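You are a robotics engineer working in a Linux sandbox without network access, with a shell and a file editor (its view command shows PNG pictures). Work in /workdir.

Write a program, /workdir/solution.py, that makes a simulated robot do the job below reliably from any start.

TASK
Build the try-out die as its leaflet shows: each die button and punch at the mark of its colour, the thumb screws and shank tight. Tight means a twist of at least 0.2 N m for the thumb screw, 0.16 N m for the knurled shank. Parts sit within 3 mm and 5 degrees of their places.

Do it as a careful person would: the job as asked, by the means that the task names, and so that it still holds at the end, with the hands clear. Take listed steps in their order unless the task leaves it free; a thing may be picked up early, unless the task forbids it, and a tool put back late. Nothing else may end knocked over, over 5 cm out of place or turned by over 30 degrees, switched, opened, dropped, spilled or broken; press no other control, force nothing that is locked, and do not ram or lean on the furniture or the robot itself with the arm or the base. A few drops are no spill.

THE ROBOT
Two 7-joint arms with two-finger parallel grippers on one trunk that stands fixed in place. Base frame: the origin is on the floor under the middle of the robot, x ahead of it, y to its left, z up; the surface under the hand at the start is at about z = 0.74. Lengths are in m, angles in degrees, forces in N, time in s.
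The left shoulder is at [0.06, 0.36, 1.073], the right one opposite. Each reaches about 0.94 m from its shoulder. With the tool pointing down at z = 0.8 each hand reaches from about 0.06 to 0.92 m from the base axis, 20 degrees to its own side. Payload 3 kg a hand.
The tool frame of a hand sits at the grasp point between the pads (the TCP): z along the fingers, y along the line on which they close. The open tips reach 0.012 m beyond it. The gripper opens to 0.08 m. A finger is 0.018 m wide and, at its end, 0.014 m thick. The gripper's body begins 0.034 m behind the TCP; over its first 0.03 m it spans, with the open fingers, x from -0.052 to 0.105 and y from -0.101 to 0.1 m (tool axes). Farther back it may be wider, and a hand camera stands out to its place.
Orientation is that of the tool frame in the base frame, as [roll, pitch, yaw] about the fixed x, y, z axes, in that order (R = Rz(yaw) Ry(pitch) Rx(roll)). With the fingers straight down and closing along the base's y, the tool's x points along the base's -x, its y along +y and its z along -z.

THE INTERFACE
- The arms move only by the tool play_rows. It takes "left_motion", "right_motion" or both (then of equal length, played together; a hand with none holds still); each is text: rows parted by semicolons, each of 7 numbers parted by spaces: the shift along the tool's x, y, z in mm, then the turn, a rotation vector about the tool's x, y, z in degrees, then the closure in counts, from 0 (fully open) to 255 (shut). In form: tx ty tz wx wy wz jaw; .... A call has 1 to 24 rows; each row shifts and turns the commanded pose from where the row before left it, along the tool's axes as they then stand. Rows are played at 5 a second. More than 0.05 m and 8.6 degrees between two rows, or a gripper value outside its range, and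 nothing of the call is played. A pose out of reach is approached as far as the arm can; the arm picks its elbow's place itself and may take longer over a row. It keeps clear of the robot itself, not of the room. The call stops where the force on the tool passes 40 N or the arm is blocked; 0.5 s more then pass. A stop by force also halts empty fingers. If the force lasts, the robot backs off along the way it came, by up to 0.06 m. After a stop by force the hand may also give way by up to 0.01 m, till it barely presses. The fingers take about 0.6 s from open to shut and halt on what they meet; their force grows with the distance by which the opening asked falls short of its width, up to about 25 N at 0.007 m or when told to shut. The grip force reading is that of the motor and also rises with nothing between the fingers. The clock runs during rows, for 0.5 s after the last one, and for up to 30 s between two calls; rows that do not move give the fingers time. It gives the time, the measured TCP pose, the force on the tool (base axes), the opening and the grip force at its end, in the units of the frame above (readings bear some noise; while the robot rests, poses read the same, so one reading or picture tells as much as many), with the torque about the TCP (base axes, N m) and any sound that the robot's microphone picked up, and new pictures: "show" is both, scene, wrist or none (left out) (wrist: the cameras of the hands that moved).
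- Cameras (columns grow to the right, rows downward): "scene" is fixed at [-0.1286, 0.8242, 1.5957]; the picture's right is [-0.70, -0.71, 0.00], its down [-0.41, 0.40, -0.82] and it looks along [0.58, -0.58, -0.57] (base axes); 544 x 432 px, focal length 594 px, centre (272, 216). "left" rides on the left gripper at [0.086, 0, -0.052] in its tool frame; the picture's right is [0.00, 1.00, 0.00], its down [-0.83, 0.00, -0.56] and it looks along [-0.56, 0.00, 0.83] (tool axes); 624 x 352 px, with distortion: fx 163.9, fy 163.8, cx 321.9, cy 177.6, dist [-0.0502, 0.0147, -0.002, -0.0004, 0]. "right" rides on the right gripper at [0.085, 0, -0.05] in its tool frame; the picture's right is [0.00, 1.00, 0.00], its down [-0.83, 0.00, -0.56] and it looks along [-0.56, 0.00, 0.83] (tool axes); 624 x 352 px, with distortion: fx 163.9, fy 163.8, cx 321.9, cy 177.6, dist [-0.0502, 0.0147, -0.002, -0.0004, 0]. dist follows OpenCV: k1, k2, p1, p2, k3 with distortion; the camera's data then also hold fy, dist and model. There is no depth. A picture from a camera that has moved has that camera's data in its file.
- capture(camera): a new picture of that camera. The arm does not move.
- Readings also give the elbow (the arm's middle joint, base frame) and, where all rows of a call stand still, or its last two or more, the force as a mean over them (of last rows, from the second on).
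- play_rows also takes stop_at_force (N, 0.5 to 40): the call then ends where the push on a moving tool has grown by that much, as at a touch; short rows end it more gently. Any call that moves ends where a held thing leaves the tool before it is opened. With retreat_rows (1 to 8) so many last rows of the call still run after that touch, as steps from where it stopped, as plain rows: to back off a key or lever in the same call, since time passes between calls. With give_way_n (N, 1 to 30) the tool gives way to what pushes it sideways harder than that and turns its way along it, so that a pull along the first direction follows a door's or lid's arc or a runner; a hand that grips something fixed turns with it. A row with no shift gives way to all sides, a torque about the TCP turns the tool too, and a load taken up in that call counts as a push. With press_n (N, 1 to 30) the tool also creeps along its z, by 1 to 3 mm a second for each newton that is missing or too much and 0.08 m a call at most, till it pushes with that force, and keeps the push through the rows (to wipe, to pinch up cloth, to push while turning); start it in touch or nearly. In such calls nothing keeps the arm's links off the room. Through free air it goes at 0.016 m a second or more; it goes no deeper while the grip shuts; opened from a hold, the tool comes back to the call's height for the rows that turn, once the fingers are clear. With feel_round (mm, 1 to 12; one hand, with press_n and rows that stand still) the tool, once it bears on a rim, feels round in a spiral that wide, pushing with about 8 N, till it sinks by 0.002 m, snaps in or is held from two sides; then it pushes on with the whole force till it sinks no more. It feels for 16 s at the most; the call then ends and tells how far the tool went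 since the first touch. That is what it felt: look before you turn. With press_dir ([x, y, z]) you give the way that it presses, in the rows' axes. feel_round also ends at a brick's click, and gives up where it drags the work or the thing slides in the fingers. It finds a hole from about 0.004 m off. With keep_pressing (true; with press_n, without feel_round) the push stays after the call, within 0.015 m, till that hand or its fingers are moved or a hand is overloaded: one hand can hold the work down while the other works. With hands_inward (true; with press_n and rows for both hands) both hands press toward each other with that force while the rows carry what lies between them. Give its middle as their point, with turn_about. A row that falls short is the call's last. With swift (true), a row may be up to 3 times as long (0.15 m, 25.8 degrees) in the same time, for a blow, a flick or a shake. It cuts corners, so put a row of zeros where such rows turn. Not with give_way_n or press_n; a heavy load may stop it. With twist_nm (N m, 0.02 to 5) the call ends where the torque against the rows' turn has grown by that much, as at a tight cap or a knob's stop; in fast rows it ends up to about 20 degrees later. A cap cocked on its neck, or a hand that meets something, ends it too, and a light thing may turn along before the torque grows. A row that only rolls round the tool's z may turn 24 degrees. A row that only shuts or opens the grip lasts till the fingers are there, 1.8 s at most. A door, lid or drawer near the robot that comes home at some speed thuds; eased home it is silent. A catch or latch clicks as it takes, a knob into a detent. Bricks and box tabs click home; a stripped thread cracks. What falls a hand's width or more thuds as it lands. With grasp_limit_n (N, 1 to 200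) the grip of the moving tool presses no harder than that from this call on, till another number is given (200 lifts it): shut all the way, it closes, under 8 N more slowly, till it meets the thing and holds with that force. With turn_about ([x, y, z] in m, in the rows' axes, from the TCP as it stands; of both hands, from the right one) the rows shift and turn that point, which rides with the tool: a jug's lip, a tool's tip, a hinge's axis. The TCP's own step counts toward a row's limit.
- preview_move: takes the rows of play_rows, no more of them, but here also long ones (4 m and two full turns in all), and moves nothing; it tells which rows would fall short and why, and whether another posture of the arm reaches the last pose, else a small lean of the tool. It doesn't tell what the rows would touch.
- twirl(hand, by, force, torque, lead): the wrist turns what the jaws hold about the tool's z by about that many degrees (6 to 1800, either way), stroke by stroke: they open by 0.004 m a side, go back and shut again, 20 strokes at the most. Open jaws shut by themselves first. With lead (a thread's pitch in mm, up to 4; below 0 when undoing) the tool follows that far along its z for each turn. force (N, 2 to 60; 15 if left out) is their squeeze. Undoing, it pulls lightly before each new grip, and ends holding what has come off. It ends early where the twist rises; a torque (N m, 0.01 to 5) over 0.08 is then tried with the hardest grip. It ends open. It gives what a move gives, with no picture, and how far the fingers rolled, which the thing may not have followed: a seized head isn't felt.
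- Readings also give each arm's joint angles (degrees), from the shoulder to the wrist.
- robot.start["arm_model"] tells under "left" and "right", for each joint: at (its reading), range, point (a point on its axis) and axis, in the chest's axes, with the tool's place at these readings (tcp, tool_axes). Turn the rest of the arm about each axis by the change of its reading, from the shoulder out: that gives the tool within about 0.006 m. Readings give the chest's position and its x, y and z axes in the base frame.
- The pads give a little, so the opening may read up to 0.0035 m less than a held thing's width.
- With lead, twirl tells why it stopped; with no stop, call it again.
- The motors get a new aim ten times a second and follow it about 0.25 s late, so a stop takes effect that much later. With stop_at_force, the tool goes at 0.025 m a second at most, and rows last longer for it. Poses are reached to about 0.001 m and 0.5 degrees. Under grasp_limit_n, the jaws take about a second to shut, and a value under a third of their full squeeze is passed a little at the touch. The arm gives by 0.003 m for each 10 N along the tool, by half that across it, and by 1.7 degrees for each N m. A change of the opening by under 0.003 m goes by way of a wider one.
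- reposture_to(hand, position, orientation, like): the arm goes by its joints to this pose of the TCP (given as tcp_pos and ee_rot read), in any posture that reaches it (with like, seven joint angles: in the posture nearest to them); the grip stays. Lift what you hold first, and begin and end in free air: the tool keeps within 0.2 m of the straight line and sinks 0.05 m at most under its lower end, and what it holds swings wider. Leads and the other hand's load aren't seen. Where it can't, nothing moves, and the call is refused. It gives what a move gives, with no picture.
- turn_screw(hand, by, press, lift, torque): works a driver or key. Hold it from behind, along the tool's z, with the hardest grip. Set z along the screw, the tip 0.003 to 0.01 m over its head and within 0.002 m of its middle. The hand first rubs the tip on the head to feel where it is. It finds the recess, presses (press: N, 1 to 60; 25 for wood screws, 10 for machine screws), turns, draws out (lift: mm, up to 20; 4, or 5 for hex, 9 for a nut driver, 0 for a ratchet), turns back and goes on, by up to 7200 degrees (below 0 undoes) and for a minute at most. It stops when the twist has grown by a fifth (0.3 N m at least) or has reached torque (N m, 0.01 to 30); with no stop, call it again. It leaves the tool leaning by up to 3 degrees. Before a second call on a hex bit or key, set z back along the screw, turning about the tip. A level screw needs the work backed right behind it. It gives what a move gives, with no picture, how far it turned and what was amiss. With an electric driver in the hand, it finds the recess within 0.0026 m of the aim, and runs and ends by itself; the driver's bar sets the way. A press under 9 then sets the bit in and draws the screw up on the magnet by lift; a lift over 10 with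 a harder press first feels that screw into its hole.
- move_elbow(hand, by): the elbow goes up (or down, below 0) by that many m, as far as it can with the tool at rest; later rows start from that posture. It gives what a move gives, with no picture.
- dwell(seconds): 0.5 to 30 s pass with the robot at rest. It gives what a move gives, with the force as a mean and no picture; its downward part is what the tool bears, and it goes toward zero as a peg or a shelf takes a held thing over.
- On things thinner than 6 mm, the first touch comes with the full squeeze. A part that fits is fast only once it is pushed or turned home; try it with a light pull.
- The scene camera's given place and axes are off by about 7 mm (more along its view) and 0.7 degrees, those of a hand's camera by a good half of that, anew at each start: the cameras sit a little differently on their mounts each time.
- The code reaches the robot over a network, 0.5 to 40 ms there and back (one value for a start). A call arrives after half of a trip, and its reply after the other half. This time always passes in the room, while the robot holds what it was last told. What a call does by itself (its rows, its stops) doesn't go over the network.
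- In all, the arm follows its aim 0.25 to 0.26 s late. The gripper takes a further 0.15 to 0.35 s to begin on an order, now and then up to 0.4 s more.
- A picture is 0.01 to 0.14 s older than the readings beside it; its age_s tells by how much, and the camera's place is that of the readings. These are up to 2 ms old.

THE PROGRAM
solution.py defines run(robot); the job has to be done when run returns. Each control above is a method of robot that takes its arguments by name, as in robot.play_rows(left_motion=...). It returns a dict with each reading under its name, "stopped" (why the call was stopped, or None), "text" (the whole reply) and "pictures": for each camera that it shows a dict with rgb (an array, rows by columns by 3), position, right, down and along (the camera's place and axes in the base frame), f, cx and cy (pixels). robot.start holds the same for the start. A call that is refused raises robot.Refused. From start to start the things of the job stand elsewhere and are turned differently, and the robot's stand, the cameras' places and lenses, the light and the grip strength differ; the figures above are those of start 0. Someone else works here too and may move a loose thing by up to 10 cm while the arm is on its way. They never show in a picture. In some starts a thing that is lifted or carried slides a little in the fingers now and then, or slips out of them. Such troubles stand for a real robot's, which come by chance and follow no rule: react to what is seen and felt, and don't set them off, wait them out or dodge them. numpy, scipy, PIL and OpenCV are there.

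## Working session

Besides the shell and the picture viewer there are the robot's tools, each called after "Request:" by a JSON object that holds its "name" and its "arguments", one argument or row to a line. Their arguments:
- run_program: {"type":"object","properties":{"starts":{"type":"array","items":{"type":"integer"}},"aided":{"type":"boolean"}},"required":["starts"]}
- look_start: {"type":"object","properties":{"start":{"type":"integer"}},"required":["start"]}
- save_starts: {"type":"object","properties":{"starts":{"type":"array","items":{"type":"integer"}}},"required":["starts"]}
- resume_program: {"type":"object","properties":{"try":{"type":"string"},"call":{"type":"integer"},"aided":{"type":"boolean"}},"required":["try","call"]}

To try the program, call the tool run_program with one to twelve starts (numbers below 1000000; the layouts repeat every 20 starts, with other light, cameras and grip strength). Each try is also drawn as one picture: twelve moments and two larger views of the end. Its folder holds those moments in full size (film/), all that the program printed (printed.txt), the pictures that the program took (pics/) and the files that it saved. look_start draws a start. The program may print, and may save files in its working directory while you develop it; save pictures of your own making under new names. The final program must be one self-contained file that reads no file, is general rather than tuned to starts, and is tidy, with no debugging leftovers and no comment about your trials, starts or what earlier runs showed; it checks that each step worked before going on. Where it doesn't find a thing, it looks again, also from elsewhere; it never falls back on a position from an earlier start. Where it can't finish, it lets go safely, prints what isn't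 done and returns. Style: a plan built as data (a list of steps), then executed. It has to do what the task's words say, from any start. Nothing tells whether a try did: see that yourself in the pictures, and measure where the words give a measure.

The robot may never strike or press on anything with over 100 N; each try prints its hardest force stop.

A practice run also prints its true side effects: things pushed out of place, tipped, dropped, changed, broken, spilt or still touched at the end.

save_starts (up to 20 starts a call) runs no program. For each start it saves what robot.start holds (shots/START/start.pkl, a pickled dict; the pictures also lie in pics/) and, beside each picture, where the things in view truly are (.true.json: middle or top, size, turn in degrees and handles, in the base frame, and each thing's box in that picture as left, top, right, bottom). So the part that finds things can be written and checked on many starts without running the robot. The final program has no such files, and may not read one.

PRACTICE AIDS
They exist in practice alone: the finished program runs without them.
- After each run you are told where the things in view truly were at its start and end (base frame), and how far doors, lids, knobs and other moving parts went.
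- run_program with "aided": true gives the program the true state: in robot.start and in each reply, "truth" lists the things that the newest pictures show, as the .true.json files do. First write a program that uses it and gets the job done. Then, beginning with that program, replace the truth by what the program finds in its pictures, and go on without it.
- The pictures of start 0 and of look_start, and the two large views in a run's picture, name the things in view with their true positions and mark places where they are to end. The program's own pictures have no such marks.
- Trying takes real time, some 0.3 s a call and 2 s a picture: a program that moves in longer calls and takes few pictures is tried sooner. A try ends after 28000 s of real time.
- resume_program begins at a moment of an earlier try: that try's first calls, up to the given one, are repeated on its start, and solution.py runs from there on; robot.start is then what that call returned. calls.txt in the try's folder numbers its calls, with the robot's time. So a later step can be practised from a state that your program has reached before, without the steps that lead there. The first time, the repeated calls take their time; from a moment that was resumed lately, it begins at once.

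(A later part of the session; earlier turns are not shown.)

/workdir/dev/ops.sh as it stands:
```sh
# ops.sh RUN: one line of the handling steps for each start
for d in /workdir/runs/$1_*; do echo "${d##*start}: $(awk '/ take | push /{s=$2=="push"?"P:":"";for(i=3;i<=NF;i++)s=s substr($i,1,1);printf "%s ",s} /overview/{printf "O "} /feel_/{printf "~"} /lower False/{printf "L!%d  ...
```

Request:
{"name": "run_program", "arguments": {
  "starts": [98,103,105,102,106,101,109,99,104,107],
  "aided": true
}}

```text
start 98: the program ran to its end; ended at 2260 s after 1095 calls; force stops 0; side effects: none; picture: runs/023_start98/film.png
truly, at the start (base frame, m): die shoe middle [0.635, 0.001, 0.792], turned 63.0 degrees; gold die button middle [0.53, 0.303, 0.75], turned 162.0 degrees; gold punch middle [0.708, 0.348, 0.758], turned -179.0 degrees; black die button middle [0.583, 0.433, 0.762], turned -90.0 degrees; black punch middle [0.785, 0.294, 0.769], turned -65.0 degrees; silver die button middle [0.615, 0.39, 0.762], turned 157.0 degrees; silver punch middle [0.712, 0.497, 0.746], turned -176.0 degrees; brass collar middle [0.561, 0.508, 0.748], turned -146.0 degrees; die spring middle [0.812, 0.409, 0.755], turned -47.0 degrees; brass collar middle [0.524, -0.087, 0.748], turned -75.0 degrees; die spring middle [0.61, 0.524, 0.755], turned 177.0 degrees; guide plate middle [0.723, -0.34, 0.767], turned -90.0 degrees; punch plate middle [0.579, -0.34, 0.768], turned -90.0 degrees; top plate middle [0.822, -0.329, 0.753], turned -146.0 degrees; thumb screw middle [0.631, 0.248, 0.775], turned -90.0 degrees; thumb screw middle [0.647, 0.167, 0.761], turned 59.0 degrees
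truly, at the end (base frame, m): die shoe middle [0.624, 0.016, 0.792], turned 73.0 degrees; gold punch middle [0.617, -0.008, 0.809], turned 150.0 degrees; black punch middle [0.624, 0.016, 0.809], turned -120.0 degrees; silver punch middle [0.631, 0.04, 0.809], turned 104.0 degrees; brass collar middle [0.647, 0.089, 0.77], turned 14.0 degrees; die spring middle [0.602, -0.057, 0.803], turned 72.0 degrees; brass collar middle [0.601, -0.056, 0.77], turned 63.0 degrees; die spring middle [0.647, 0.088, 0.803], turned -17.0 degrees; guide plate middle [0.624, 0.016, 0.783], turned 73.0 degrees; punch plate middle [0.624, 0.016, 0.824], turned -107.0 degrees; top plate middle [0.624, 0.016, 0.843], turned -108.0 degrees; thumb screw middle [0.638, 0.062, 0.843], turned 18.0 degrees; thumb screw middle [0.61, -0.03, 0.843], turned 127.0 degrees; knurled shank middle [0.624, 0.016, 0.866], turned 54.0 degrees; plate board middle [0.651, -0.34, 0.751], turned -90.0 degrees; punch board middle [0.655, 0.338, 0.772], turned -90.0 degrees
cpu 283 3 ['fit the thumb screw: the thumb screw slipped', 'The die is built.']

start 103: the program ran to its end; ended at 1376 s after 708 calls; force stops 0; side effects: none; picture: runs/023_start103/film.png
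truly, at the start (base frame, m): die shoe middle [0.276, -0.598, 0.792], turned 54.0 degrees; gold die button middle [0.521, -0.266, 0.762], turned -20.0 degrees; gold punch middle [0.748, -0.371, 0.769], turned 128.0 degrees; black die button middle [0.66, -0.181, 0.75], turned -21.0 degrees; black punch middle [0.605, -0.437, 0.781], turned -87.0 degrees; silver die button middle [0.536, -0.223, 0.75], turned -7.0 degrees; silver punch middle [0.741, -0.28, 0.769], turned -50.0 degrees; brass collar middle [0.612, -0.148, 0.748], turned -45.0 degrees; die spring middle [0.768, -0.305, 0.755], turned -68.0 degrees; brass collar middle [0.394, -0.348, 0.748], turned -103.0 degrees; die spring middle [0.789, -0.364, 0.755], turned -47.0 degrees; guide plate middle [0.168, -0.882, 0.767], turned -142.0 degrees; punch plate middle [0.079, -0.769, 0.768], turned -142.0 degrees; top plate middle [0.123, -0.825, 0.775], turned -142.0 degrees; thumb screw middle [0.506, -0.398, 0.773], turned -123.0 degrees; thumb screw middle [0.458, -0.515, 0.752], turned 136.0 degrees
truly, at the end (base frame, m): die shoe middle [0.276, -0.598, 0.792], turned 54.0 degrees; gold die button middle [0.261, -0.619, 0.764], turned 63.0 degrees; gold punch middle [0.261, -0.619, 0.809], turned -92.0 degrees; black die button middle [0.276, -0.598, 0.764], turned 27.0 degrees; black punch middle [0.276, -0.598, 0.809], turned 44.0 degrees; silver die button middle [0.291, -0.578, 0.764], turned 60.0 degrees; silver punch middle [0.291, -0.578, 0.809], turned 152.0 degrees; brass collar middle [0.32, -0.537, 0.77], turned 52.0 degrees; die spring middle [0.321, -0.537, 0.803], turned -99.0 degrees; brass collar middle [0.231, -0.66, 0.77], turned -21.0 degrees; die spring middle [0.232, -0.661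, 0.803], turned -108.0 degrees; guide plate middle [0.276, -0.598, 0.783], turned 54.0 degrees; punch plate middle [0.276, -0.598, 0.824], turned -126.0 degrees; top plate middle [0.276, -0.598, 0.843], turned 54.0 degrees; thumb screw middle [0.248, -0.637, 0.849], turned -42.0 degrees; thumb screw middle [0.304, -0.559, 0.849], turned -77.0 degrees
cpu 276 5 ['tighten the thumb screw: the right hand finds no clear way', "CRASH n(T)>2 and T[-1]==T[-2]==T[-3]) or _S['t']>3500: raise"]

start 105: the program ran to its end; ended at 1859 s after 833 calls; force stops 0; side effects: none; picture: runs/023_start105/film.png
truly, at the start (base frame, m): die shoe middle [0.601, -0.16, 0.792], turned -84.0 degrees; gold die button middle [0.522, 0.206, 0.75], turned -163.0 degrees; gold punch middle [0.73, 0.278, 0.783], turned -90.0 degrees; black die button middle [0.533, 0.362, 0.75], turned 79.0 degrees; black punch middle [0.786, 0.209, 0.769], turned 18.0 degrees; silver die button middle [0.558, 0.297, 0.762], turned 28.0 degrees; silver punch middle [0.715, 0.365, 0.77], turned -47.0 degrees; brass collar middle [0.621, 0.419, 0.748], turned -22.0 degrees; die spring middle [0.667, 0.048, 0.755], turned 91.0 degrees; brass collar middle [0.619, 0.046, 0.748], turned -106.0 degrees; die spring middle [0.678, 0.248, 0.767], turned -73.0 degrees; guide plate middle [0.728, -0.435, 0.767], turned -87.0 degrees; punch plate middle [0.584, -0.442, 0.768], turned -87.0 degrees; top plate middle [0.656, -0.439, 0.775], turned -87.0 degrees; thumb screw middle [0.611, 0.1, 0.761], turned -40.0 degrees; thumb screw middle [0.651, 0.107, 0.754], turned 39.0 degrees
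truly, at the end (base frame, m): die shoe middle [0.605, -0.121, 0.792], turned -89.0 degrees; gold punch middle [0.605, -0.096, 0.809], turned -167.0 degrees; black punch middle [0.605, -0.121, 0.809], turned -121.0 degrees; silver punch middle [0.517, -0.152, 0.746], turned 172.0 degrees; die spring middle [0.605, -0.045, 0.803], turned 138.0 degrees; brass collar middle [0.604, -0.045, 0.77], turned -152.0 degrees; die spring middle [0.607, -0.197, 0.803], turned -126.0 degrees; guide plate middle [0.605, -0.121, 0.783], turned -89.0 degrees; punch plate middle [0.605, -0.121, 0.824], turned -89.0 degrees; top plate middle [0.605, -0.121, 0.843], turned -89.0 degrees; thumb screw middle [0.606, -0.169, 0.843], turned 55.0 degrees; thumb screw middle [0.605, -0.073, 0.843], turned -103.0 degrees; knurled shank middle [0.605, -0.121, 0.866], turned 35.0 degrees; plate board middle [0.656, -0.439, 0.751], turned -87.0 degrees
cpu 228 1 ['The die is built.']

start 102: the program ran to its end; ended at 1839 s after 830 calls; force stops 0; side effects: none; picture: runs/023_start102/film.png
truly, at the start (base frame, m): die shoe middle [0.658, -0.281, 0.792], turned -101.0 degrees; gold die button middle [0.525, 0.166, 0.748], turned -92.0 degrees; gold punch middle [0.798, 0.161, 0.769], turned 85.0 degrees; black die button middle [0.578, 0.264, 0.762], turned -78.0 degrees; black punch middle [0.806, 0.093, 0.769], turned 97.0 degrees; silver die button middle [0.613, 0.199, 0.762], turned -174.0 degrees; silver punch middle [0.771, 0.239, 0.769], turned -85.0 degrees; brass collar middle [0.544, -0.188, 0.748], turned 153.0 degrees; die spring middle [0.631, 0.117, 0.767], turned -25.0 degrees; brass collar middle [0.533, 0.246, 0.748], turned -42.0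 degrees; die spring middle [0.657, -0.005, 0.755], turned 100.0 degrees; guide plate middle [0.765, -0.537, 0.767], turned -91.0 degrees; punch plate middle [0.621, -0.535, 0.768], turned -91.0 degrees; top plate middle [0.693, -0.536, 0.775], turned -91.0 degrees; thumb screw middle [0.641, -0.052, 0.761], turned -131.0 degrees; thumb screw middle [0.725, 0.072, 0.773], turned 50.0 degrees
truly, at the end (base frame, m): die shoe middle [0.652, -0.216, 0.792], turned -90.0 degrees; brass collar middle [0.651, -0.14, 0.77], turned -97.0 degrees; die spring middle [0.652, -0.292, 0.803], turned -106.0 degrees; die spring middle [0.652, -0.139, 0.803], turned -174.0 degrees; guide plate middle [0.652, -0.216, 0.783], turned -90.0 degrees; punch plate middle [0.652, -0.216, 0.824], turned -90.0 degrees; top plate middle [0.651, -0.216, 0.843], turned -90.0 degrees; thumb screw middle [0.652, -0.264, 0.843], turned -123.0 degrees; thumb screw middle [0.652, -0.168, 0.843], turned 34.0 degrees; knurled shank middle [0.651, -0.216, 0.866], turned -77.0 degrees
cpu 223 1 ['The die is built.']

start 106: the program ran to its end; ended at 2314 s after 1118 calls; force stops 0; side effects: none; picture: runs/023_start106/film.png
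truly, at the start (base frame, m): die shoe middle [0.626, -0.164, 0.792], turned 116.0 degrees; gold die button middle [0.537, 0.209, 0.748], turned -92.0 degrees; gold punch middle [0.784, 0.312, 0.746], turned -168.0 degrees; black die button middle [0.583, 0.333, 0.762], turned -90.0 degrees; black punch middle [0.777, 0.226, 0.769], turned 169.0 degrees; silver die button middle [0.541, 0.304, 0.748], turned -90.0 degrees; silver punch middle [0.793, 0.319, 0.769], turned 91.0 degrees; brass collar middle [0.577, -0.021, 0.748], turned -99.0 degrees; die spring middle [0.522, 0.391, 0.755], turned -142.0 degrees; brass collar middle [0.677, 0.406, 0.748], turned 15.0 degrees; die spring middle [0.719, 0.182, 0.767], turned 80.0 degrees; guide plate middle [0.747, -0.434, 0.767], turned -90.0 degrees; punch plate middle [0.603, -0.436, 0.768], turned -90.0 degrees; top plate middle [0.675, -0.435, 0.775], turned -90.0 degrees; thumb screw middle [0.613, 0.101, 0.761], turned 157.0 degrees; thumb screw middle [0.679, 0.128, 0.773], turned 150.0 degrees
truly, at the end (base frame, m): die shoe middle [0.636, -0.078, 0.792], turned 77.0 degrees; die spring middle [0.653, -0.004, 0.803], turned -10.0 degrees; brass collar middle [0.653, -0.004, 0.77], turned 86.0 degrees; die spring middle [0.618, -0.152, 0.803], turned 19.0 degrees; guide plate middle [0.636, -0.078, 0.783], turned 77.0 degrees; punch plate middle [0.636, -0.078, 0.824], turned 77.0 degrees; top plate middle [0.636, -0.078, 0.843], turned -103.0 degrees; thumb screw middle [0.625, -0.125, 0.843], turned -146.0 degrees; thumb screw middle [0.647, -0.031, 0.843], turned -3.0 degrees; knurled shank middle [0.636, -0.078, 0.866], turned -80.0 degrees
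cpu 333 6 ['fit the die spring: the die spring is no longer where it was', 'The die is built.']

start 101: the program ran to its end; ended at 2065 s after 968 calls; force stops 0; side effects: none; picture: runs/023_start101/film.png
truly, at the start (base frame, m): die shoe middle [0.625, -0.126, 0.792], turned -136.0 degrees; gold die button middle [0.583, 0.243, 0.762], turned -90.0 degrees; gold punch middle [0.778, 0.251, 0.769], turned -71.0 degrees; black die button middle [0.557, 0.329, 0.762], turned 150.0 degrees; black punch middle [0.73, 0.228, 0.783], turned -90.0 degrees; silver die button middle [0.542, 0.259, 0.75], turned 135.0 degrees; silver punch middle [0.771, 0.3, 0.769], turned 160.0 degrees; brass collar middle [0.766, 0.181, 0.752], turned 88.0 degrees; die spring middle [0.673, 0.071, 0.755], turned -73.0 degrees; brass collar middle [0.54, 0.156, 0.748], turned 85.0 degrees; die spring middle [0.782, 0.363, 0.755], turned 53.0 degrees; guide plate middle [0.72, -0.44, 0.767], turned -85.0 degrees; punch plate middle [0.576, -0.453, 0.768], turned -85.0 degrees; top plate middle [0.824, -0.413, 0.753], turned 98.0 degrees; thumb screw middle [0.624, 0.052, 0.761], turned -150.0 degrees; thumb screw middle [0.696, 0.183, 0.773], turned -14.0 degrees
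truly, at the end (base frame, m): die shoe middle [0.623, -0.097, 0.792], turned -124.0 degrees; die spring middle [0.666, -0.034, 0.803], turned 137.0 degrees; die spring middle [0.581, -0.16, 0.803], turned -92.0 degrees; guide plate middle [0.623, -0.097, 0.783], turned -124.0 degrees; punch plate middle [0.623, -0.097, 0.824], turned -124.0 degrees; top plate middle [0.622, -0.097, 0.843], turned 56.0 degrees; thumb screw middle [0.596, -0.137, 0.843], turned 82.0 degrees; thumb screw middle [0.65, -0.057, 0.843], turned 107.0 degrees; knurled shank middle [0.622, -0.097, 0.866], turned 48.0 degrees; plate board middle [0.648, -0.446, 0.751], turned -85.0 degrees
cpu 284 5 ['fit the silver punch: the silver punch slipped', 'The die is built.']

start 109: the program ran to its end; ended at 2133 s after 1022 calls; force stops 0; side effects: none; picture: runs/023_start109/film.png
truly, at the start (base frame, m): die shoe middle [0.578, -0.096, 0.792], turned -104.0 degrees; gold die button middle [0.597, 0.231, 0.762], turned 11.0 degrees; gold punch middle [0.778, 0.293, 0.769], turned -64.0 degrees; black die button middle [0.532, 0.365, 0.75], turned -144.0 degrees; black punch middle [0.73, 0.278, 0.783], turned -90.0 degrees; silver die button middle [0.574, 0.327, 0.762], turned 115.0 degrees; silver punch middle [0.798, 0.379, 0.769], turned -15.0 degrees; brass collar middle [0.669, 0.014, 0.748], turned 115.0 degrees; die spring middle [0.665, 0.136, 0.755], turned -179.0 degrees; brass collar middle [0.553, 0.155, 0.752], turned 158.0 degrees; die spring middle [0.797, 0.228, 0.751], turned 89.0 degrees; guide plate middle [0.751, -0.39, 0.767], turned -89.0 degrees; punch plate middle [0.607, -0.392, 0.768], turned -89.0 degrees; top plate middle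 [0.679, -0.391, 0.775], turned -89.0 degrees; thumb screw middle [0.631, 0.198, 0.775], turned -90.0 degrees; thumb screw middle [0.708, 0.204, 0.773], turned 134.0 degrees
truly, at the end (base frame, m): die shoe middle [0.599, -0.061, 0.792], turned -87.0 degrees; brass collar middle [0.595, 0.015, 0.77], turned 1.0 degrees; die spring middle [0.594, 0.014, 0.803], turned 157.0 degrees; die spring middle [0.604, -0.138, 0.803], turned 48.0 degrees; guide plate middle [0.599, -0.061, 0.783], turned -87.0 degrees; punch plate middle [0.599, -0.061, 0.824], turned -87.0 degrees; top plate middle [0.599, -0.062, 0.843], turned -87.0 degrees; thumb screw middle [0.602, -0.109, 0.843], turned 25.0 degrees; thumb screw middle [0.597, -0.014, 0.843], turned 69.0 degrees; knurled shank middle [0.599, -0.062, 0.866], turned -93.0 degrees
cpu 287 4 ['tighten the thumb screw: the thumb screw is not tight', 'The die is built.']

start 99: the program ran to its end; ended at 1896 s after 859 calls; force stops 0; side effects: none; picture: runs/023_start99/film.png
truly, at the start (base frame, m): die shoe middle [0.599, -0.183, 0.792], turned -78.0 degrees; gold die button middle [0.523, 0.127, 0.75], turned -10.0 degrees; gold punch middle [0.762, 0.145, 0.769], turned -6.0 degrees; black die button middle [0.583, 0.233, 0.762], turned -90.0 degrees; black punch middle [0.712, 0.084, 0.781], turned -93.0 degrees; silver die button middle [0.534, 0.174, 0.75], turned -131.0 degrees; silver punch middle [0.697, 0.233, 0.781], turned -102.0 degrees; brass collar middle [0.567, 0.134, 0.76], turned -7.0 degrees; die spring middle [0.554, 0.293, 0.755], turned 33.0 degrees; brass collar middle [0.527, 0.216, 0.748], turned -58.0 degrees; die spring middle [0.786, 0.19, 0.755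], turned 52.0 degrees; guide plate middle [0.727, -0.538, 0.767], turned -90.0 degrees; punch plate middle [0.612, -0.357, 0.746], turned -175.0 degrees; top plate middle [0.6, -0.54, 0.765], turned 3.0 degrees; thumb screw middle [0.606, 0.044, 0.773], turned -48.0 degrees; thumb screw middle [0.658, -0.04, 0.761], turned -149.0 degrees
truly, at the end (base frame, m): die shoe middle [0.594, -0.126, 0.792], turned -81.0 degrees; die spring middle [0.605, -0.201, 0.803], turned 120.0 degrees; die spring middle [0.583, -0.05, 0.803], turned -33.0 degrees; guide plate middle [0.594, -0.126, 0.783], turned -82.0 degrees; punch plate middle [0.594, -0.126, 0.824], turned 98.0 degrees; top plate middle [0.594, -0.127, 0.843], turned 98.0 degrees; thumb screw middle [0.587, -0.079, 0.843], turned 48.0 degrees; thumb screw middle [0.601, -0.174, 0.843], turned -167.0 degrees; knurled shank middle [0.594, -0.127, 0.866], turned 111.0 degrees
cpu 267 1 ['The die is built.']

start 104: the program ran to its end; ended at 2018 s after 1155 calls; force stops 0; side effects: none; picture: runs/023_start104/film.png
truly, at the start (base frame, m): die shoe middle [0.601, -0.172, 0.792], turned 91.0 degrees; gold die button middle [0.528, 0.191, 0.75], turned -30.0 degrees; gold punch middle [0.782, 0.278, 0.769], turned -111.0 degrees; black die button middle [0.544, 0.334, 0.75], turned -139.0 degrees; black punch middle [0.77, 0.235, 0.769], turned -38.0 degrees; silver die button middle [0.611, 0.288, 0.762], turned 170.0 degrees; silver punch middle [0.715, 0.39, 0.769], turned 87.0 degrees; brass collar middle [0.785, 0.382, 0.748], turned 148.0 degrees; die spring middle [0.812, 0.195, 0.755], turned -73.0 degrees; brass collar middle [0.686, -0.001, 0.748], turned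 -133.0 degrees; die spring middle [0.599, 0.047, 0.755], turned -26.0 degrees; guide plate middle [0.727, -0.438, 0.767], turned -90.0 degrees; punch plate middle [0.583, -0.438, 0.768], turned -90.0 degrees; top plate middle [0.655, -0.438, 0.775], turned -90.0 degrees; thumb screw middle [0.65, 0.103, 0.761], turned 106.0 degrees; thumb screw middle [0.683, 0.17, 0.773], turned 180.0 degrees
truly, at the end (base frame, m): die shoe middle [0.598, -0.098, 0.792], turned 91.0 degrees; gold die button middle [0.598, -0.123, 0.764], turned 93.0 degrees; gold punch middle [0.598, -0.124, 0.809], turned 15.0 degrees; black die button middle [0.598, -0.099, 0.764], turned -80.0 degrees; black punch middle [0.598, -0.099, 0.809], turned -168.0 degrees; silver die button middle [0.598, -0.073, 0.764], turned 35.0 degrees; silver punch middle [0.597, -0.074, 0.81], turned -94.0 degrees; brass collar middle [0.597, -0.022, 0.77], turned 164.0 degrees; die spring middle [0.597, -0.022, 0.803], turned 137.0 degrees; brass collar middle [0.599, -0.175, 0.77], turned 20.0 degrees; die spring middle [0.599, -0.174, 0.803], turned 14.0 degrees; guide plate middle [0.598, -0.098, 0.783], turned 91.0 degrees; punch plate middle [0.598, -0.099, 0.824], turned -89.0 degrees; top plate middle [0.598, -0.099, 0.843], turned -89.0 degrees; thumb screw middle [0.598, -0.147, 0.849], turned 0.0 degrees; thumb screw middle [0.803, 0.096, 0.75], turned -22.0 degrees
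cpu 303 7 ['fit the thumb screw: the fingers did not close on the thumb ', "CRASH n(T)>2 and T[-1]==T[-2]==T[-3]) or _S['t']>3500: raise"]

start 107: the program ran to its end; ended at 1996 s after 897 calls; force stops 0; side effects: none; picture: runs/023_start107/film.png
truly, at the start (base frame, m): die shoe middle [0.614, -0.179, 0.792], turned -61.0 degrees; gold die button middle [0.54, 0.243, 0.75], turned -75.0 degrees; gold punch middle [0.73, 0.278, 0.783], turned -90.0 degrees; black die button middle [0.599, 0.347, 0.762], turned 0.0 degrees; black punch middle [0.748, 0.204, 0.783], turned 50.0 degrees; silver die button middle [0.53, 0.297, 0.75], turned 81.0 degrees; silver punch middle [0.776, 0.359, 0.769], turned -146.0 degrees; brass collar middle [0.66, 0.39, 0.748], turned 129.0 degrees; die spring middle [0.815, 0.356, 0.755], turned -75.0 degrees; brass collar middle [0.778, 0.274, 0.748], turned 140.0 degrees; die spring middle [0.555, 0.38, 0.755], turned -163.0 degrees; guide plate middle [0.717, -0.443, 0.767], turned -93.0 degrees; punch plate middle [0.574, -0.436, 0.768], turned -93.0 degrees; top plate middle [0.646, -0.439, 0.775], turned -93.0 degrees; thumb screw middle [0.622, 0.1, 0.761], turned -44.0 degrees; thumb screw middle [0.699, 0.095, 0.761], turned 176.0 degrees
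truly, at the end (base frame, m): die shoe middle [0.617, -0.049, 0.792], turned -89.0 degrees; gold punch middle [0.617, -0.024, 0.809], turned 168.0 degrees; black punch middle [0.617, -0.049, 0.809], turned -11.0 degrees; silver punch middle [0.617, -0.074, 0.809], turned -78.0 degrees; die spring middle [0.619, -0.124, 0.803], turned -154.0 degrees; brass collar middle [0.616, 0.027, 0.77], turned 90.0 degrees; die spring middle [0.616, 0.027, 0.803], turned 29.0 degrees; guide plate middle [0.617, -0.049, 0.783], turned -89.0 degrees; punch plate middle [0.617, -0.049, 0.824], turned -89.0 degrees; top plate middle [0.617, -0.049, 0.843], turned -89.0 degrees; thumb screw middle [0.618, -0.097, 0.843], turned -171.0 degrees; thumb screw middle [0.617, -0.001, 0.843], turned -66.0 degrees; knurled shank middle [0.617, -0.049, 0.866], turned 158.0 degrees; plate board middle [0.646, -0.439, 0.751], turned -93.0 degrees
cpu 315 1 ['The die is built.']
```

```bash
cd /workdir; grep PRINT runs/023_*/log.txt | cut -c10-170; grep -c leant runs/023_*/log.txt; sh dev/ops.sh 023
```

```text
start101/log.txt: 151.0  PRINT bring the die shoe within reach: the die shoe is not where it was
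start101/log.txt: 185.6  PRINT fit the gold die button: the gold die button is no longer where it was
start101/log.txt: 719.0  PRINT fit the guide plate: the guide plate slipped
start101/log.txt:1184.3  PRINT fit the silver punch: the silver punch slipped
start101/log.txt:2064.8  PRINT The die is built.
start102/log.txt:1839.0  PRINT The die is built.
start103/log.txt:1033.8  PRINT fit the black punch: it found no way there; nothing moved
start103/log.txt:1341.6  PRINT tighten the thumb screw: the right hand finds no clear way
start103/log.txt:1360.3  PRINT tighten the thumb screw: the right hand finds no clear way
start103/log.txt:1375.6  PRINT tighten the thumb screw: the right hand finds no clear way
start104/log.txt: 614.0  PRINT fit the die spring: the die spring slipped
start104/log.txt: 654.7  PRINT fit the die spring: the die spring slipped
start104/log.txt:1305.1  PRINT fit the thumb screw: the thumb screw slipped
start104/log.txt:1557.9  PRINT fit the thumb screw: the thumb screw can neither be gripped nor pushed free
start104/log.txt:1896.7  PRINT fit the thumb screw: the thumb screw can neither be gripped nor pushed free
start104/log.txt:2017.6  PRINT fit the thumb screw: the fingers did not close on the thumb screw
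start105/log.txt:1858.5  PRINT The die is built.
start106/log.txt: 336.9  PRINT fit the black die button: the black die button slipped
start106/log.txt: 473.2  PRINT fit the silver die button: the right hand fell short
start106/log.txt: 878.5  PRINT fit the die spring: the die spring slipped
start106/log.txt:1001.6  PRINT fit the die spring: the die spring slipped
start106/log.txt:1038.2  PRINT fit the die spring: the die spring is no longer where it was
start106/log.txt:2314.3  PRINT The die is built.
start107/log.txt:1996.2  PRINT The die is built.
start109/log.txt: 950.3  PRINT fit the punch plate: the punch plate slipped
start109/log.txt:1068.4  PRINT fit the gold punch: the gold punch slipped
start109/log.txt:1686.3  PRINT tighten the thumb screw: the thumb screw is not tight
start109/log.txt:2132.6  PRINT The die is built.
start98/log.txt: 248.2  PRINT fit the black die button: the black die button is no longer where it was
start98/log.txt:1458.2  PRINT fit the thumb screw: the thumb screw slipped
start98/log.txt:2260.3  PRINT The die is built.
start99/log.txt:1896.3  PRINT The die is built.
runs/023_start101/log.txt:0
runs/023_start102/log.txt:0
runs/023_start103/log.txt:0
runs/023_start104/log.txt:0
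runs/023_start105/log.txt:0
runs/023_start106/log.txt:0
runs/023_start107/log.txt:0
runs/023_start109/log.txt:0
runs/023_start98/log.txt:0
runs/023_start99/log.txt:0
101: O T!151 gdb T!185 gdb bdb sdb bc P:bc bc bc gp T!719 gp ds ds pp gp bp sp T!1184 sp tp ts ts ks tthac2 OK 2064
102: O gdb bdb sdb bc bc gp ds ds pp gp bp sp tp ts ts ks tthac2 OK 1839
103: O gdb bdb sdb bc bc gp ds ds pp ~gp bp T!1033 sp tp ts ts T!1341 T!1360 T!1375 
104: O gdb bdb sdb bc bc gp ds T!614 ds T!654 ds ds pp gp bp sp tp ts ts T!1305 O O T!1557 O O O T!1896 P:ts P:ts ts T!2017 
105: O gdb bdb sdb bc bc gp ds ds pp gp bp sp ~~L!1040 tp ts ts ks tthac2 OK 1858
106: O gdb bdb T!336 bdb sdb T!473 sdb L!538 sdb bc bc gp ds T!878 ds ds T!1001 ds T!1038 ds pp sp gp gp bp sp tp ts ts ks tthac3 OK 2314
107: O gdb bdb sdb sp bc bc gp ds ds pp gp bp sp tp ts ~~W!1270 ts ts ~ks tthac3 OK 1996
109: O gdb bdb sdb bc O bc gp ds ds ds pp T!950 pp gp T!1068 gp gp bp sp tp ts ts T!1686 ks tthac2 OK 2132
98: O gdb bdb T!248 bdb sdb bc bc gp ds ds pp P:gp P:gp gp gp gp bp sp tp ts ts T!1458 O P:ts ts ks tthac2 OK 2260
99: O gdb bdb sdb bc bc gp ~ds ds pp gp bp sp tp ts ts ks ~tthac2 OK 1896
```

```bash
cd /workdir; cat dev/lg.sh; cat dev/sh.py; cat dev/rl.py; grep -n "STEP" runs/023_start105/log.txt | tail -12
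```

```text
# usage: lg.sh run start from to [q]   (q: hide motion lines)
f=/workdir/runs/$1_start$2/log.txt
sed -e 's/\(left\|right\) joints allow[^]]*\]//; s/stops so far: [0-9]*, the hardest at [0-9]* N//; s/!! *$//; s/the force on the tool//; s/(the readings.*//; s/; the commanded.*//; s/  */ /g; s/\. / /g; s/ ([0-9].[0-9]s)$//' $f | awk -v a=$3 -v b=$4 '$1>=a && $1<=b' | grep -v 'lock_on.*0\.[5-9]\|holds False\|missing \[\]' | { if [ -n "$5" ]; then grep -v ' view [0-9]' | grep -v 'play_[^!]*$\|move_\|find_die\|confirm_\|let_go$\|put$'; else cat; fi; } | cut -c1-170
# sh.py run start t0 t1 name [half]: crops round the true thing, raw / overlay of belief after / segmentation
exec(open('/workdir/dev/rl.py').read())
R=Run(sys.argv[1],sys.argv[2]);t0,t1=map(float,sys.argv[3:5]);name=sys.argv[5];half=int(sys.argv[6]) if len(sys.argv)>6 else 45
I=[i for i,d in enumerate(R.D) if t0<=d['t']<=t1][:7];S=R.scene(min(I[-1]+1,len(R.D)-1));rows=[[],[],[]];sc=max(1,110//half)
for i in I:
    v=R.view(i);T=[x for x in v.d['truth'] or [] if x['name']==name];c=min((np.array(x['centre']) for x in T),key=lambda c:norm(c-v.tool[:3,3])) if T else min((b.middle for b in S.bodies() if b.kind.name==name),key=lambda c:norm(c-v.tool[:3,3]))
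    B=[b for b in S.bodies() if b.kind.name==name]
    rows[0].append(overlay(v,[],sc,c,half));rows[1].append(overlay(v,B,sc,c,half));rows[2].append(seg(v,sc,c,half))
cv2.imwrite('/tmp/o.png',np.vstack([np.hstack(r) for r in rows]));print(I)
exec(open('/workdir/dev/load.py').read())
KINDS={k.name:k for k in (*PARTS,SHOE,TRAY,BOARD,BENCH,UNSEEN)}
class Run:
    def __init__(s,run,n):
        f=open(f'/workdir/runs/{int(run):03d}_start{n}/views.pkl','rb');s.start=pickle.load(f);s.D=[];s.X=[]
        try:
            while 1:
                d=pickle.load(f);(s.D if 'pic' in d else s.X).append(d)
        except Exception: pass
        s.arms={k:Arm(s,k) for k in('left','right')}
        for k,a in s.arms.items():
            f=f'/tmp/white_{int(run)}_{n}_{k}.npy'
            if not glob.glob(f):
                [s.view(i) for i in [i for i,d in enumerate(s.D) if d['arm']==k][:12]];np.save(f,a.camera.cast)
            a.camera.whites=[np.load(f)]*20
    def view(s,i):
        d=s.D[i];p=dict(d['pic']);p['rgb']=cv2.imdecode(p['rgb'],1);c=s.arms[d['arm']].camera;c.mount=[e for e in s.D if e['arm']==d['arm']][-1]['mount']
        v=View(p,c,d['tool'],d['width']);v.d=d;return v
    def scene(s,d):
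        if not isinstance(d,dict): d=s.D[d]
        sc=Scene.__new__(Scene);g=[[Body(KINDS[n],p.copy()) for n,p in x] for x in d['scene']];sc.bench=g[0][0];sc.fixtures,sc.die,sc.loose=g[1:];return sc
    def arm(s,d):
        if not isinstance(d,dict): d=s.D[d]
        a=s.arms[d['arm']];a.pose,a.joints,a.width=d['tool'],d['joints'],d['width'];a.opening=d.get('opening',d['width']);a.load=d['load'] and Body(KINDS[d['load'][0]],d['load'][1]);return a
481: 722.0  STEP fit the punch plate cpu 120
535: 783.5  STEP fit the gold punch cpu 130
587: 863.3  STEP fit the black punch cpu 145
639: 937.6  STEP fit the silver punch cpu 158
710:1070.8  STEP fit the top plate cpu 171
765:1142.4  STEP fit the thumb screw cpu 177
817:1212.1  STEP fit the thumb screw cpu 191
863:1276.8  STEP tighten the thumb screw cpu 206
885:1481.1  STEP tighten the thumb screw cpu 209
906:1675.1  STEP fit the knurled shank cpu 212
959:1743.1  STEP tighten the knurled shank cpu 225
977:1852.7  STEP take the hands away cpu 228
```

```bash
cd /workdir; sh dev/lg.sh 023 105 937 1072
```

```text
 937.6  view 120
 937.6 find_die die shoe [ 605.4 -121.1 740 ] y-88.9 t0.0 err [ 0.4 -0.1 -0.5] trueT 0
 937.6 went_down True black punch [ 605.7 -120.7 779.5] y-89.0 t0.0 err [ 0.7 0.3 -0 ] trueT 0
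 937.6 STEP fit the silver punch cpu 158
 947.2  play_ l 16 [718.7 291.8 848.4] F [0.0, 0.0, 0.0] w 80.1 [ -3 36 10 101 -9 44 -79.]
 948.2  view 121
 950.0  play_ l 5 [649 292.7 844.5] F [1.0, -1.2, 0.0] w 80.1 [ -4 27 10 118 -8 36 -78.]
 951.0  view 122
 953.2  play_ l 7 [787.5 342.5 845.2] F [0.3, -0.3, 0.4] w 80.1 [ -5 47 8 82 -7 51 -85.]
 954.2  view 123
 954.2 plan_transfer silver punch [718.1 363.6 740.3] y-18.1 t3.2 err [ 2.5 -3 -0.3] trueT 9 left cost 3.0 lean 3 hold [-0 0 58.] y180.0 t180.0 out [ 0 0 70.]
 954.2 take silver punch
 958.4  play_ l 1 [787.5 342.5 845.4] F [0.6, 0.4, 0.4] w 29.3 [ -5 47 8 82 -7 51 -85.]
 960.1  play_ l 6 [716.5 358.8 868.8] F [0.4, -0.1, -0.5] w 29.3 [ 0 33 0 104 -5 43 -54.]
 961.2  view 124
 962.2  play_ l 1 stop_=10 [716.4 361.2 868.5] F [-0.1, 0.5, 0.3] w 29.3
 966.1  play_ l 17 stop_=8 [716.5 361 798.2] F [-0.5, -0.9, -0.3] w 29.3
 967.2  play_ l 1 [716.5 361 798.3] F [-0.4, 0.4, 0.1] w 14.0 [ -0 40 0 103 -5 36 -54.]
 971.7  play_ l 20 [716.9 360.9 867.2] F [0.4, -0.3, 0.0] w 14.0 [ -1 33 1 104 -5 42 -55.]
 972.7  view 125
 972.7 lock_on silver punch 0.45
 972.7 check_load silver punch [718.5 363.2 809.3] y-58.6 t3.1 err [ 1.9 -3.3 -0.3] trueT 9 hold [-0.6 0 58.1] y180.0 t180.0
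 972.7 put silver punch
 978.9  play_ l 24 [688.7 113 867.5] F [-0.2, -0.1, -0.2] w 14.0 [ 14 36 8 98 -9 46 -46.]
 984.2  play_ l 24 [ 613.6 -138.7 904.1] F [0.2, 0.2, -1.3] w 14.0 [ 33 47 13 74 -11 60 -41.]
 985.1  play_ l 2 [ 607.4 -145 903.5] F [-0.5, -0.4, -0.6] w 14.0 [ 33 47 13 74 -12 60 -40.]
 986.1  view 126
 986.1 check_load silver punch [ 607.7 -145.2 838.8] y-88.8 t0.4 err [ 0.6 -3.4 -6.7] trueT 7 hold [-0.6 -0 64.7] y180.0 t180.0
 986.1 confirm_die die shoe [ 605.6 -120.9 740 ] y-89.0 t0.0 err [ 0.6 0.1 -0.5] trueT 0
 988.1  play_ l 4 stop_=10 [ 605 -145.2 898.4] F [-0.6, -0.1, -0.7] w 14.0
 988.8  play_ l 1 stop_=10 [ 606.1 -144.6 897.4] F [-0.6, 0.5, -0.6] w 14.0
 989.5  play_ l 1 stop_=10 [ 606.2 -145.2 898.7] F [-0.4, 0.0, -0.7] w 14.0
 990.2  play_ l 1 stop_=10 [ 606.1 -144.4 898.3] F [-0.2, 1.3, -0.5] w 14.0
 992.8  play_ l 24 give_=2 stop_=10 [ 606.7 -145.5 888.1] F [-0.4, 0.3, 1.7] w 14.0 !! stopped in row 11 (left hand): changed by as much as was asked
 994.4  play_ l 21 give_=2 stop_=10 [ 607.3 -146.7 887.9] F [0.3, -1.1, 1.3] w 14.0 !! stopped in row 6 (left hand): changed by as much as was asked
1011.5  play_ l 5 press=8 feel_=4 [ 603.2 -149 884.5] F [1.0, -1.7, 7.8] w 14.0 !! the left tool went since the first touch: [-0.0041, -0.0024, -0.0032]
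1013.2  play_ l 19 give_=2 stop_=10 [ 603.3 -150.8 883.4] F [0.5, -0.5, -0.2] w 13.9 !! stopped in row 6 (left hand): changed by as much as was asked
1014.8  play_ l 18 give_=2 stop_=10 [ 603.9 -152.7 882.8] F [0.5, -1.8, 0.8] w 13.9 !! stopped in row 6 (left hand): changed by as much as was asked
1031.9  play_ l 5 press=8 feel_=8 [ 603.1 -158.5 875.6] F [0.5, -1.5, 5.0] w 14.0 !! the left tool went since the first touch: [-0.0009, -0.0056, -0.007]
1033.7  play_ l 14 give_=2 stop_=10 [ 602 -162.8 871.9] F [-1.1, -1.3, -0.5] w 14.0 !! stopped in row 7 (left hand): changed by as much as was asked
1035.6  play_ l 13 give_=2 stop_=10 [ 602.9 -165.7 869 ] F [-0.7, -1.6, -0.3] w 14.0 !! stopped in row 7 (left hand): changed by as much as was asked
1037.8  play_ l 11 give_=2 stop_=10 [ 603.1 -169.8 864.2] F [0.0, -2.7, -0.5] w 13.9 !! stopped in row 9 (left hand): changed by as much as was asked
1040.1  play_ l 9 give_=2 stop_=10 [ 603.6 -173.3 856.4] F [-0.6, -4.8, 3.6] w 13.7
1040.1 lower False
1043.4  play_ l 14 give_=2 [ 605.9 -164.5 901.3] F [0.5, -0.2, 0.4] w 13.8
1044.8  play_ l 4 [ 606.8 -145.3 910.2] F [-0.1, 0.7, -0.6] w 13.8 [ 33 46 14 75 -12 61 -40.]
1045.8  view 127
1045.8 lock_on silver punch 0.46
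1045.8 check_load silver punch [ 606.9 -146 845.2] y-88.9 t0.1 err [ 1.9 -19.9 -24.3] trueT 61 hold [-0.6 -0 64.7] y180.0 t180.0
1045.8 confirm_die die shoe [ 605.6 -120.7 740 ] y-89.0 t0.0 err [ 0.6 0.3 -0.5] trueT 0
1047.9  play_ l 5 stop_=10 [ 606.2 -143.5 898.9] F [0.0, 0.4, -0.5] w 13.8
1048.6  play_ l 1 stop_=10 [ 606 -145.1 897.4] F [-0.1, -0.2, 0.0] w 13.8
1049.3  play_ l 1 stop_=10 [ 607.3 -145.1 898.4] F [-0.5, 0.2, 0.3] w 13.8
1050.1  play_ l 1 stop_=10 [ 605.9 -144.8 898.5] F [0.1, 0.0, 0.1] w 13.8
1055.4  play_ l 24 give_=2 stop_=10 [ 605.3 -145.2 854 ] F [0.4, -0.4, 0.9] w 13.7
1056.9  play_ l 5 give_=2 stop_=10 [ 605.7 -144.9 846.8] F [-0.3, -0.6, 2.1] w 13.7
1056.9 lower True
1056.9 let_go
1058.3  play_ l 1 [ 605.9 -144.7 846.2] F [0.2, 0.9, -0.7] w 23.9 [ 33 51 14 75 -12 55 -40.]
1060.0  play_ l 5 [ 605 -144.5 866.3] F [0.6, -1.2, -0.2] w 23.9 [ 33 49 14 76 -12 57 -40.]
1060.0 holds True silver punch [ 606.3 -145.2 779.5] y-88.9 t0.0 err [ 1.3 -19.2 -90 ] trueT 61 off [0 0 0.]
1061.4  play_ l 1 [ 605.4 -144.1 865.9] F [-0.1, -0.9, -0.8] w 79.9 [ 33 49 14 76 -12 57 -40.]
1063.1  play_ l 6 [ 570.6 -205.8 883.7] F [0.4, 1.0, -0.1] w 79.9 [ 35 53 20 67 -17 62 -64.]
1064.2  view 128
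1066.6  play_ l 8 [ 555.5 -231 885.9] F [-0.6, -0.6, -0.5] w 79.9 [ 42 54 12 63 -11 64 -20.]
1067.6  view 129
1069.8  play_ l 7 [ 600 -115.3 884.7] F [0.5, 0.0, 0.0] w 79.9 [ 32 43 12 84 -10 54 -28.]
1070.8  view 130
1070.8 find_die die shoe [ 605.6 -120.7 740 ] y-89.0 t0.0 err [ 0.6 0.3 -0.5] trueT 0
1070.8 went_down True silver punch [ 606.2 -145.3 779.5] y-88.9 t0.0 err [ 1.2 -20.3 -37 ] trueT 114
1070.8 STEP fit the top plate cpu 171
```

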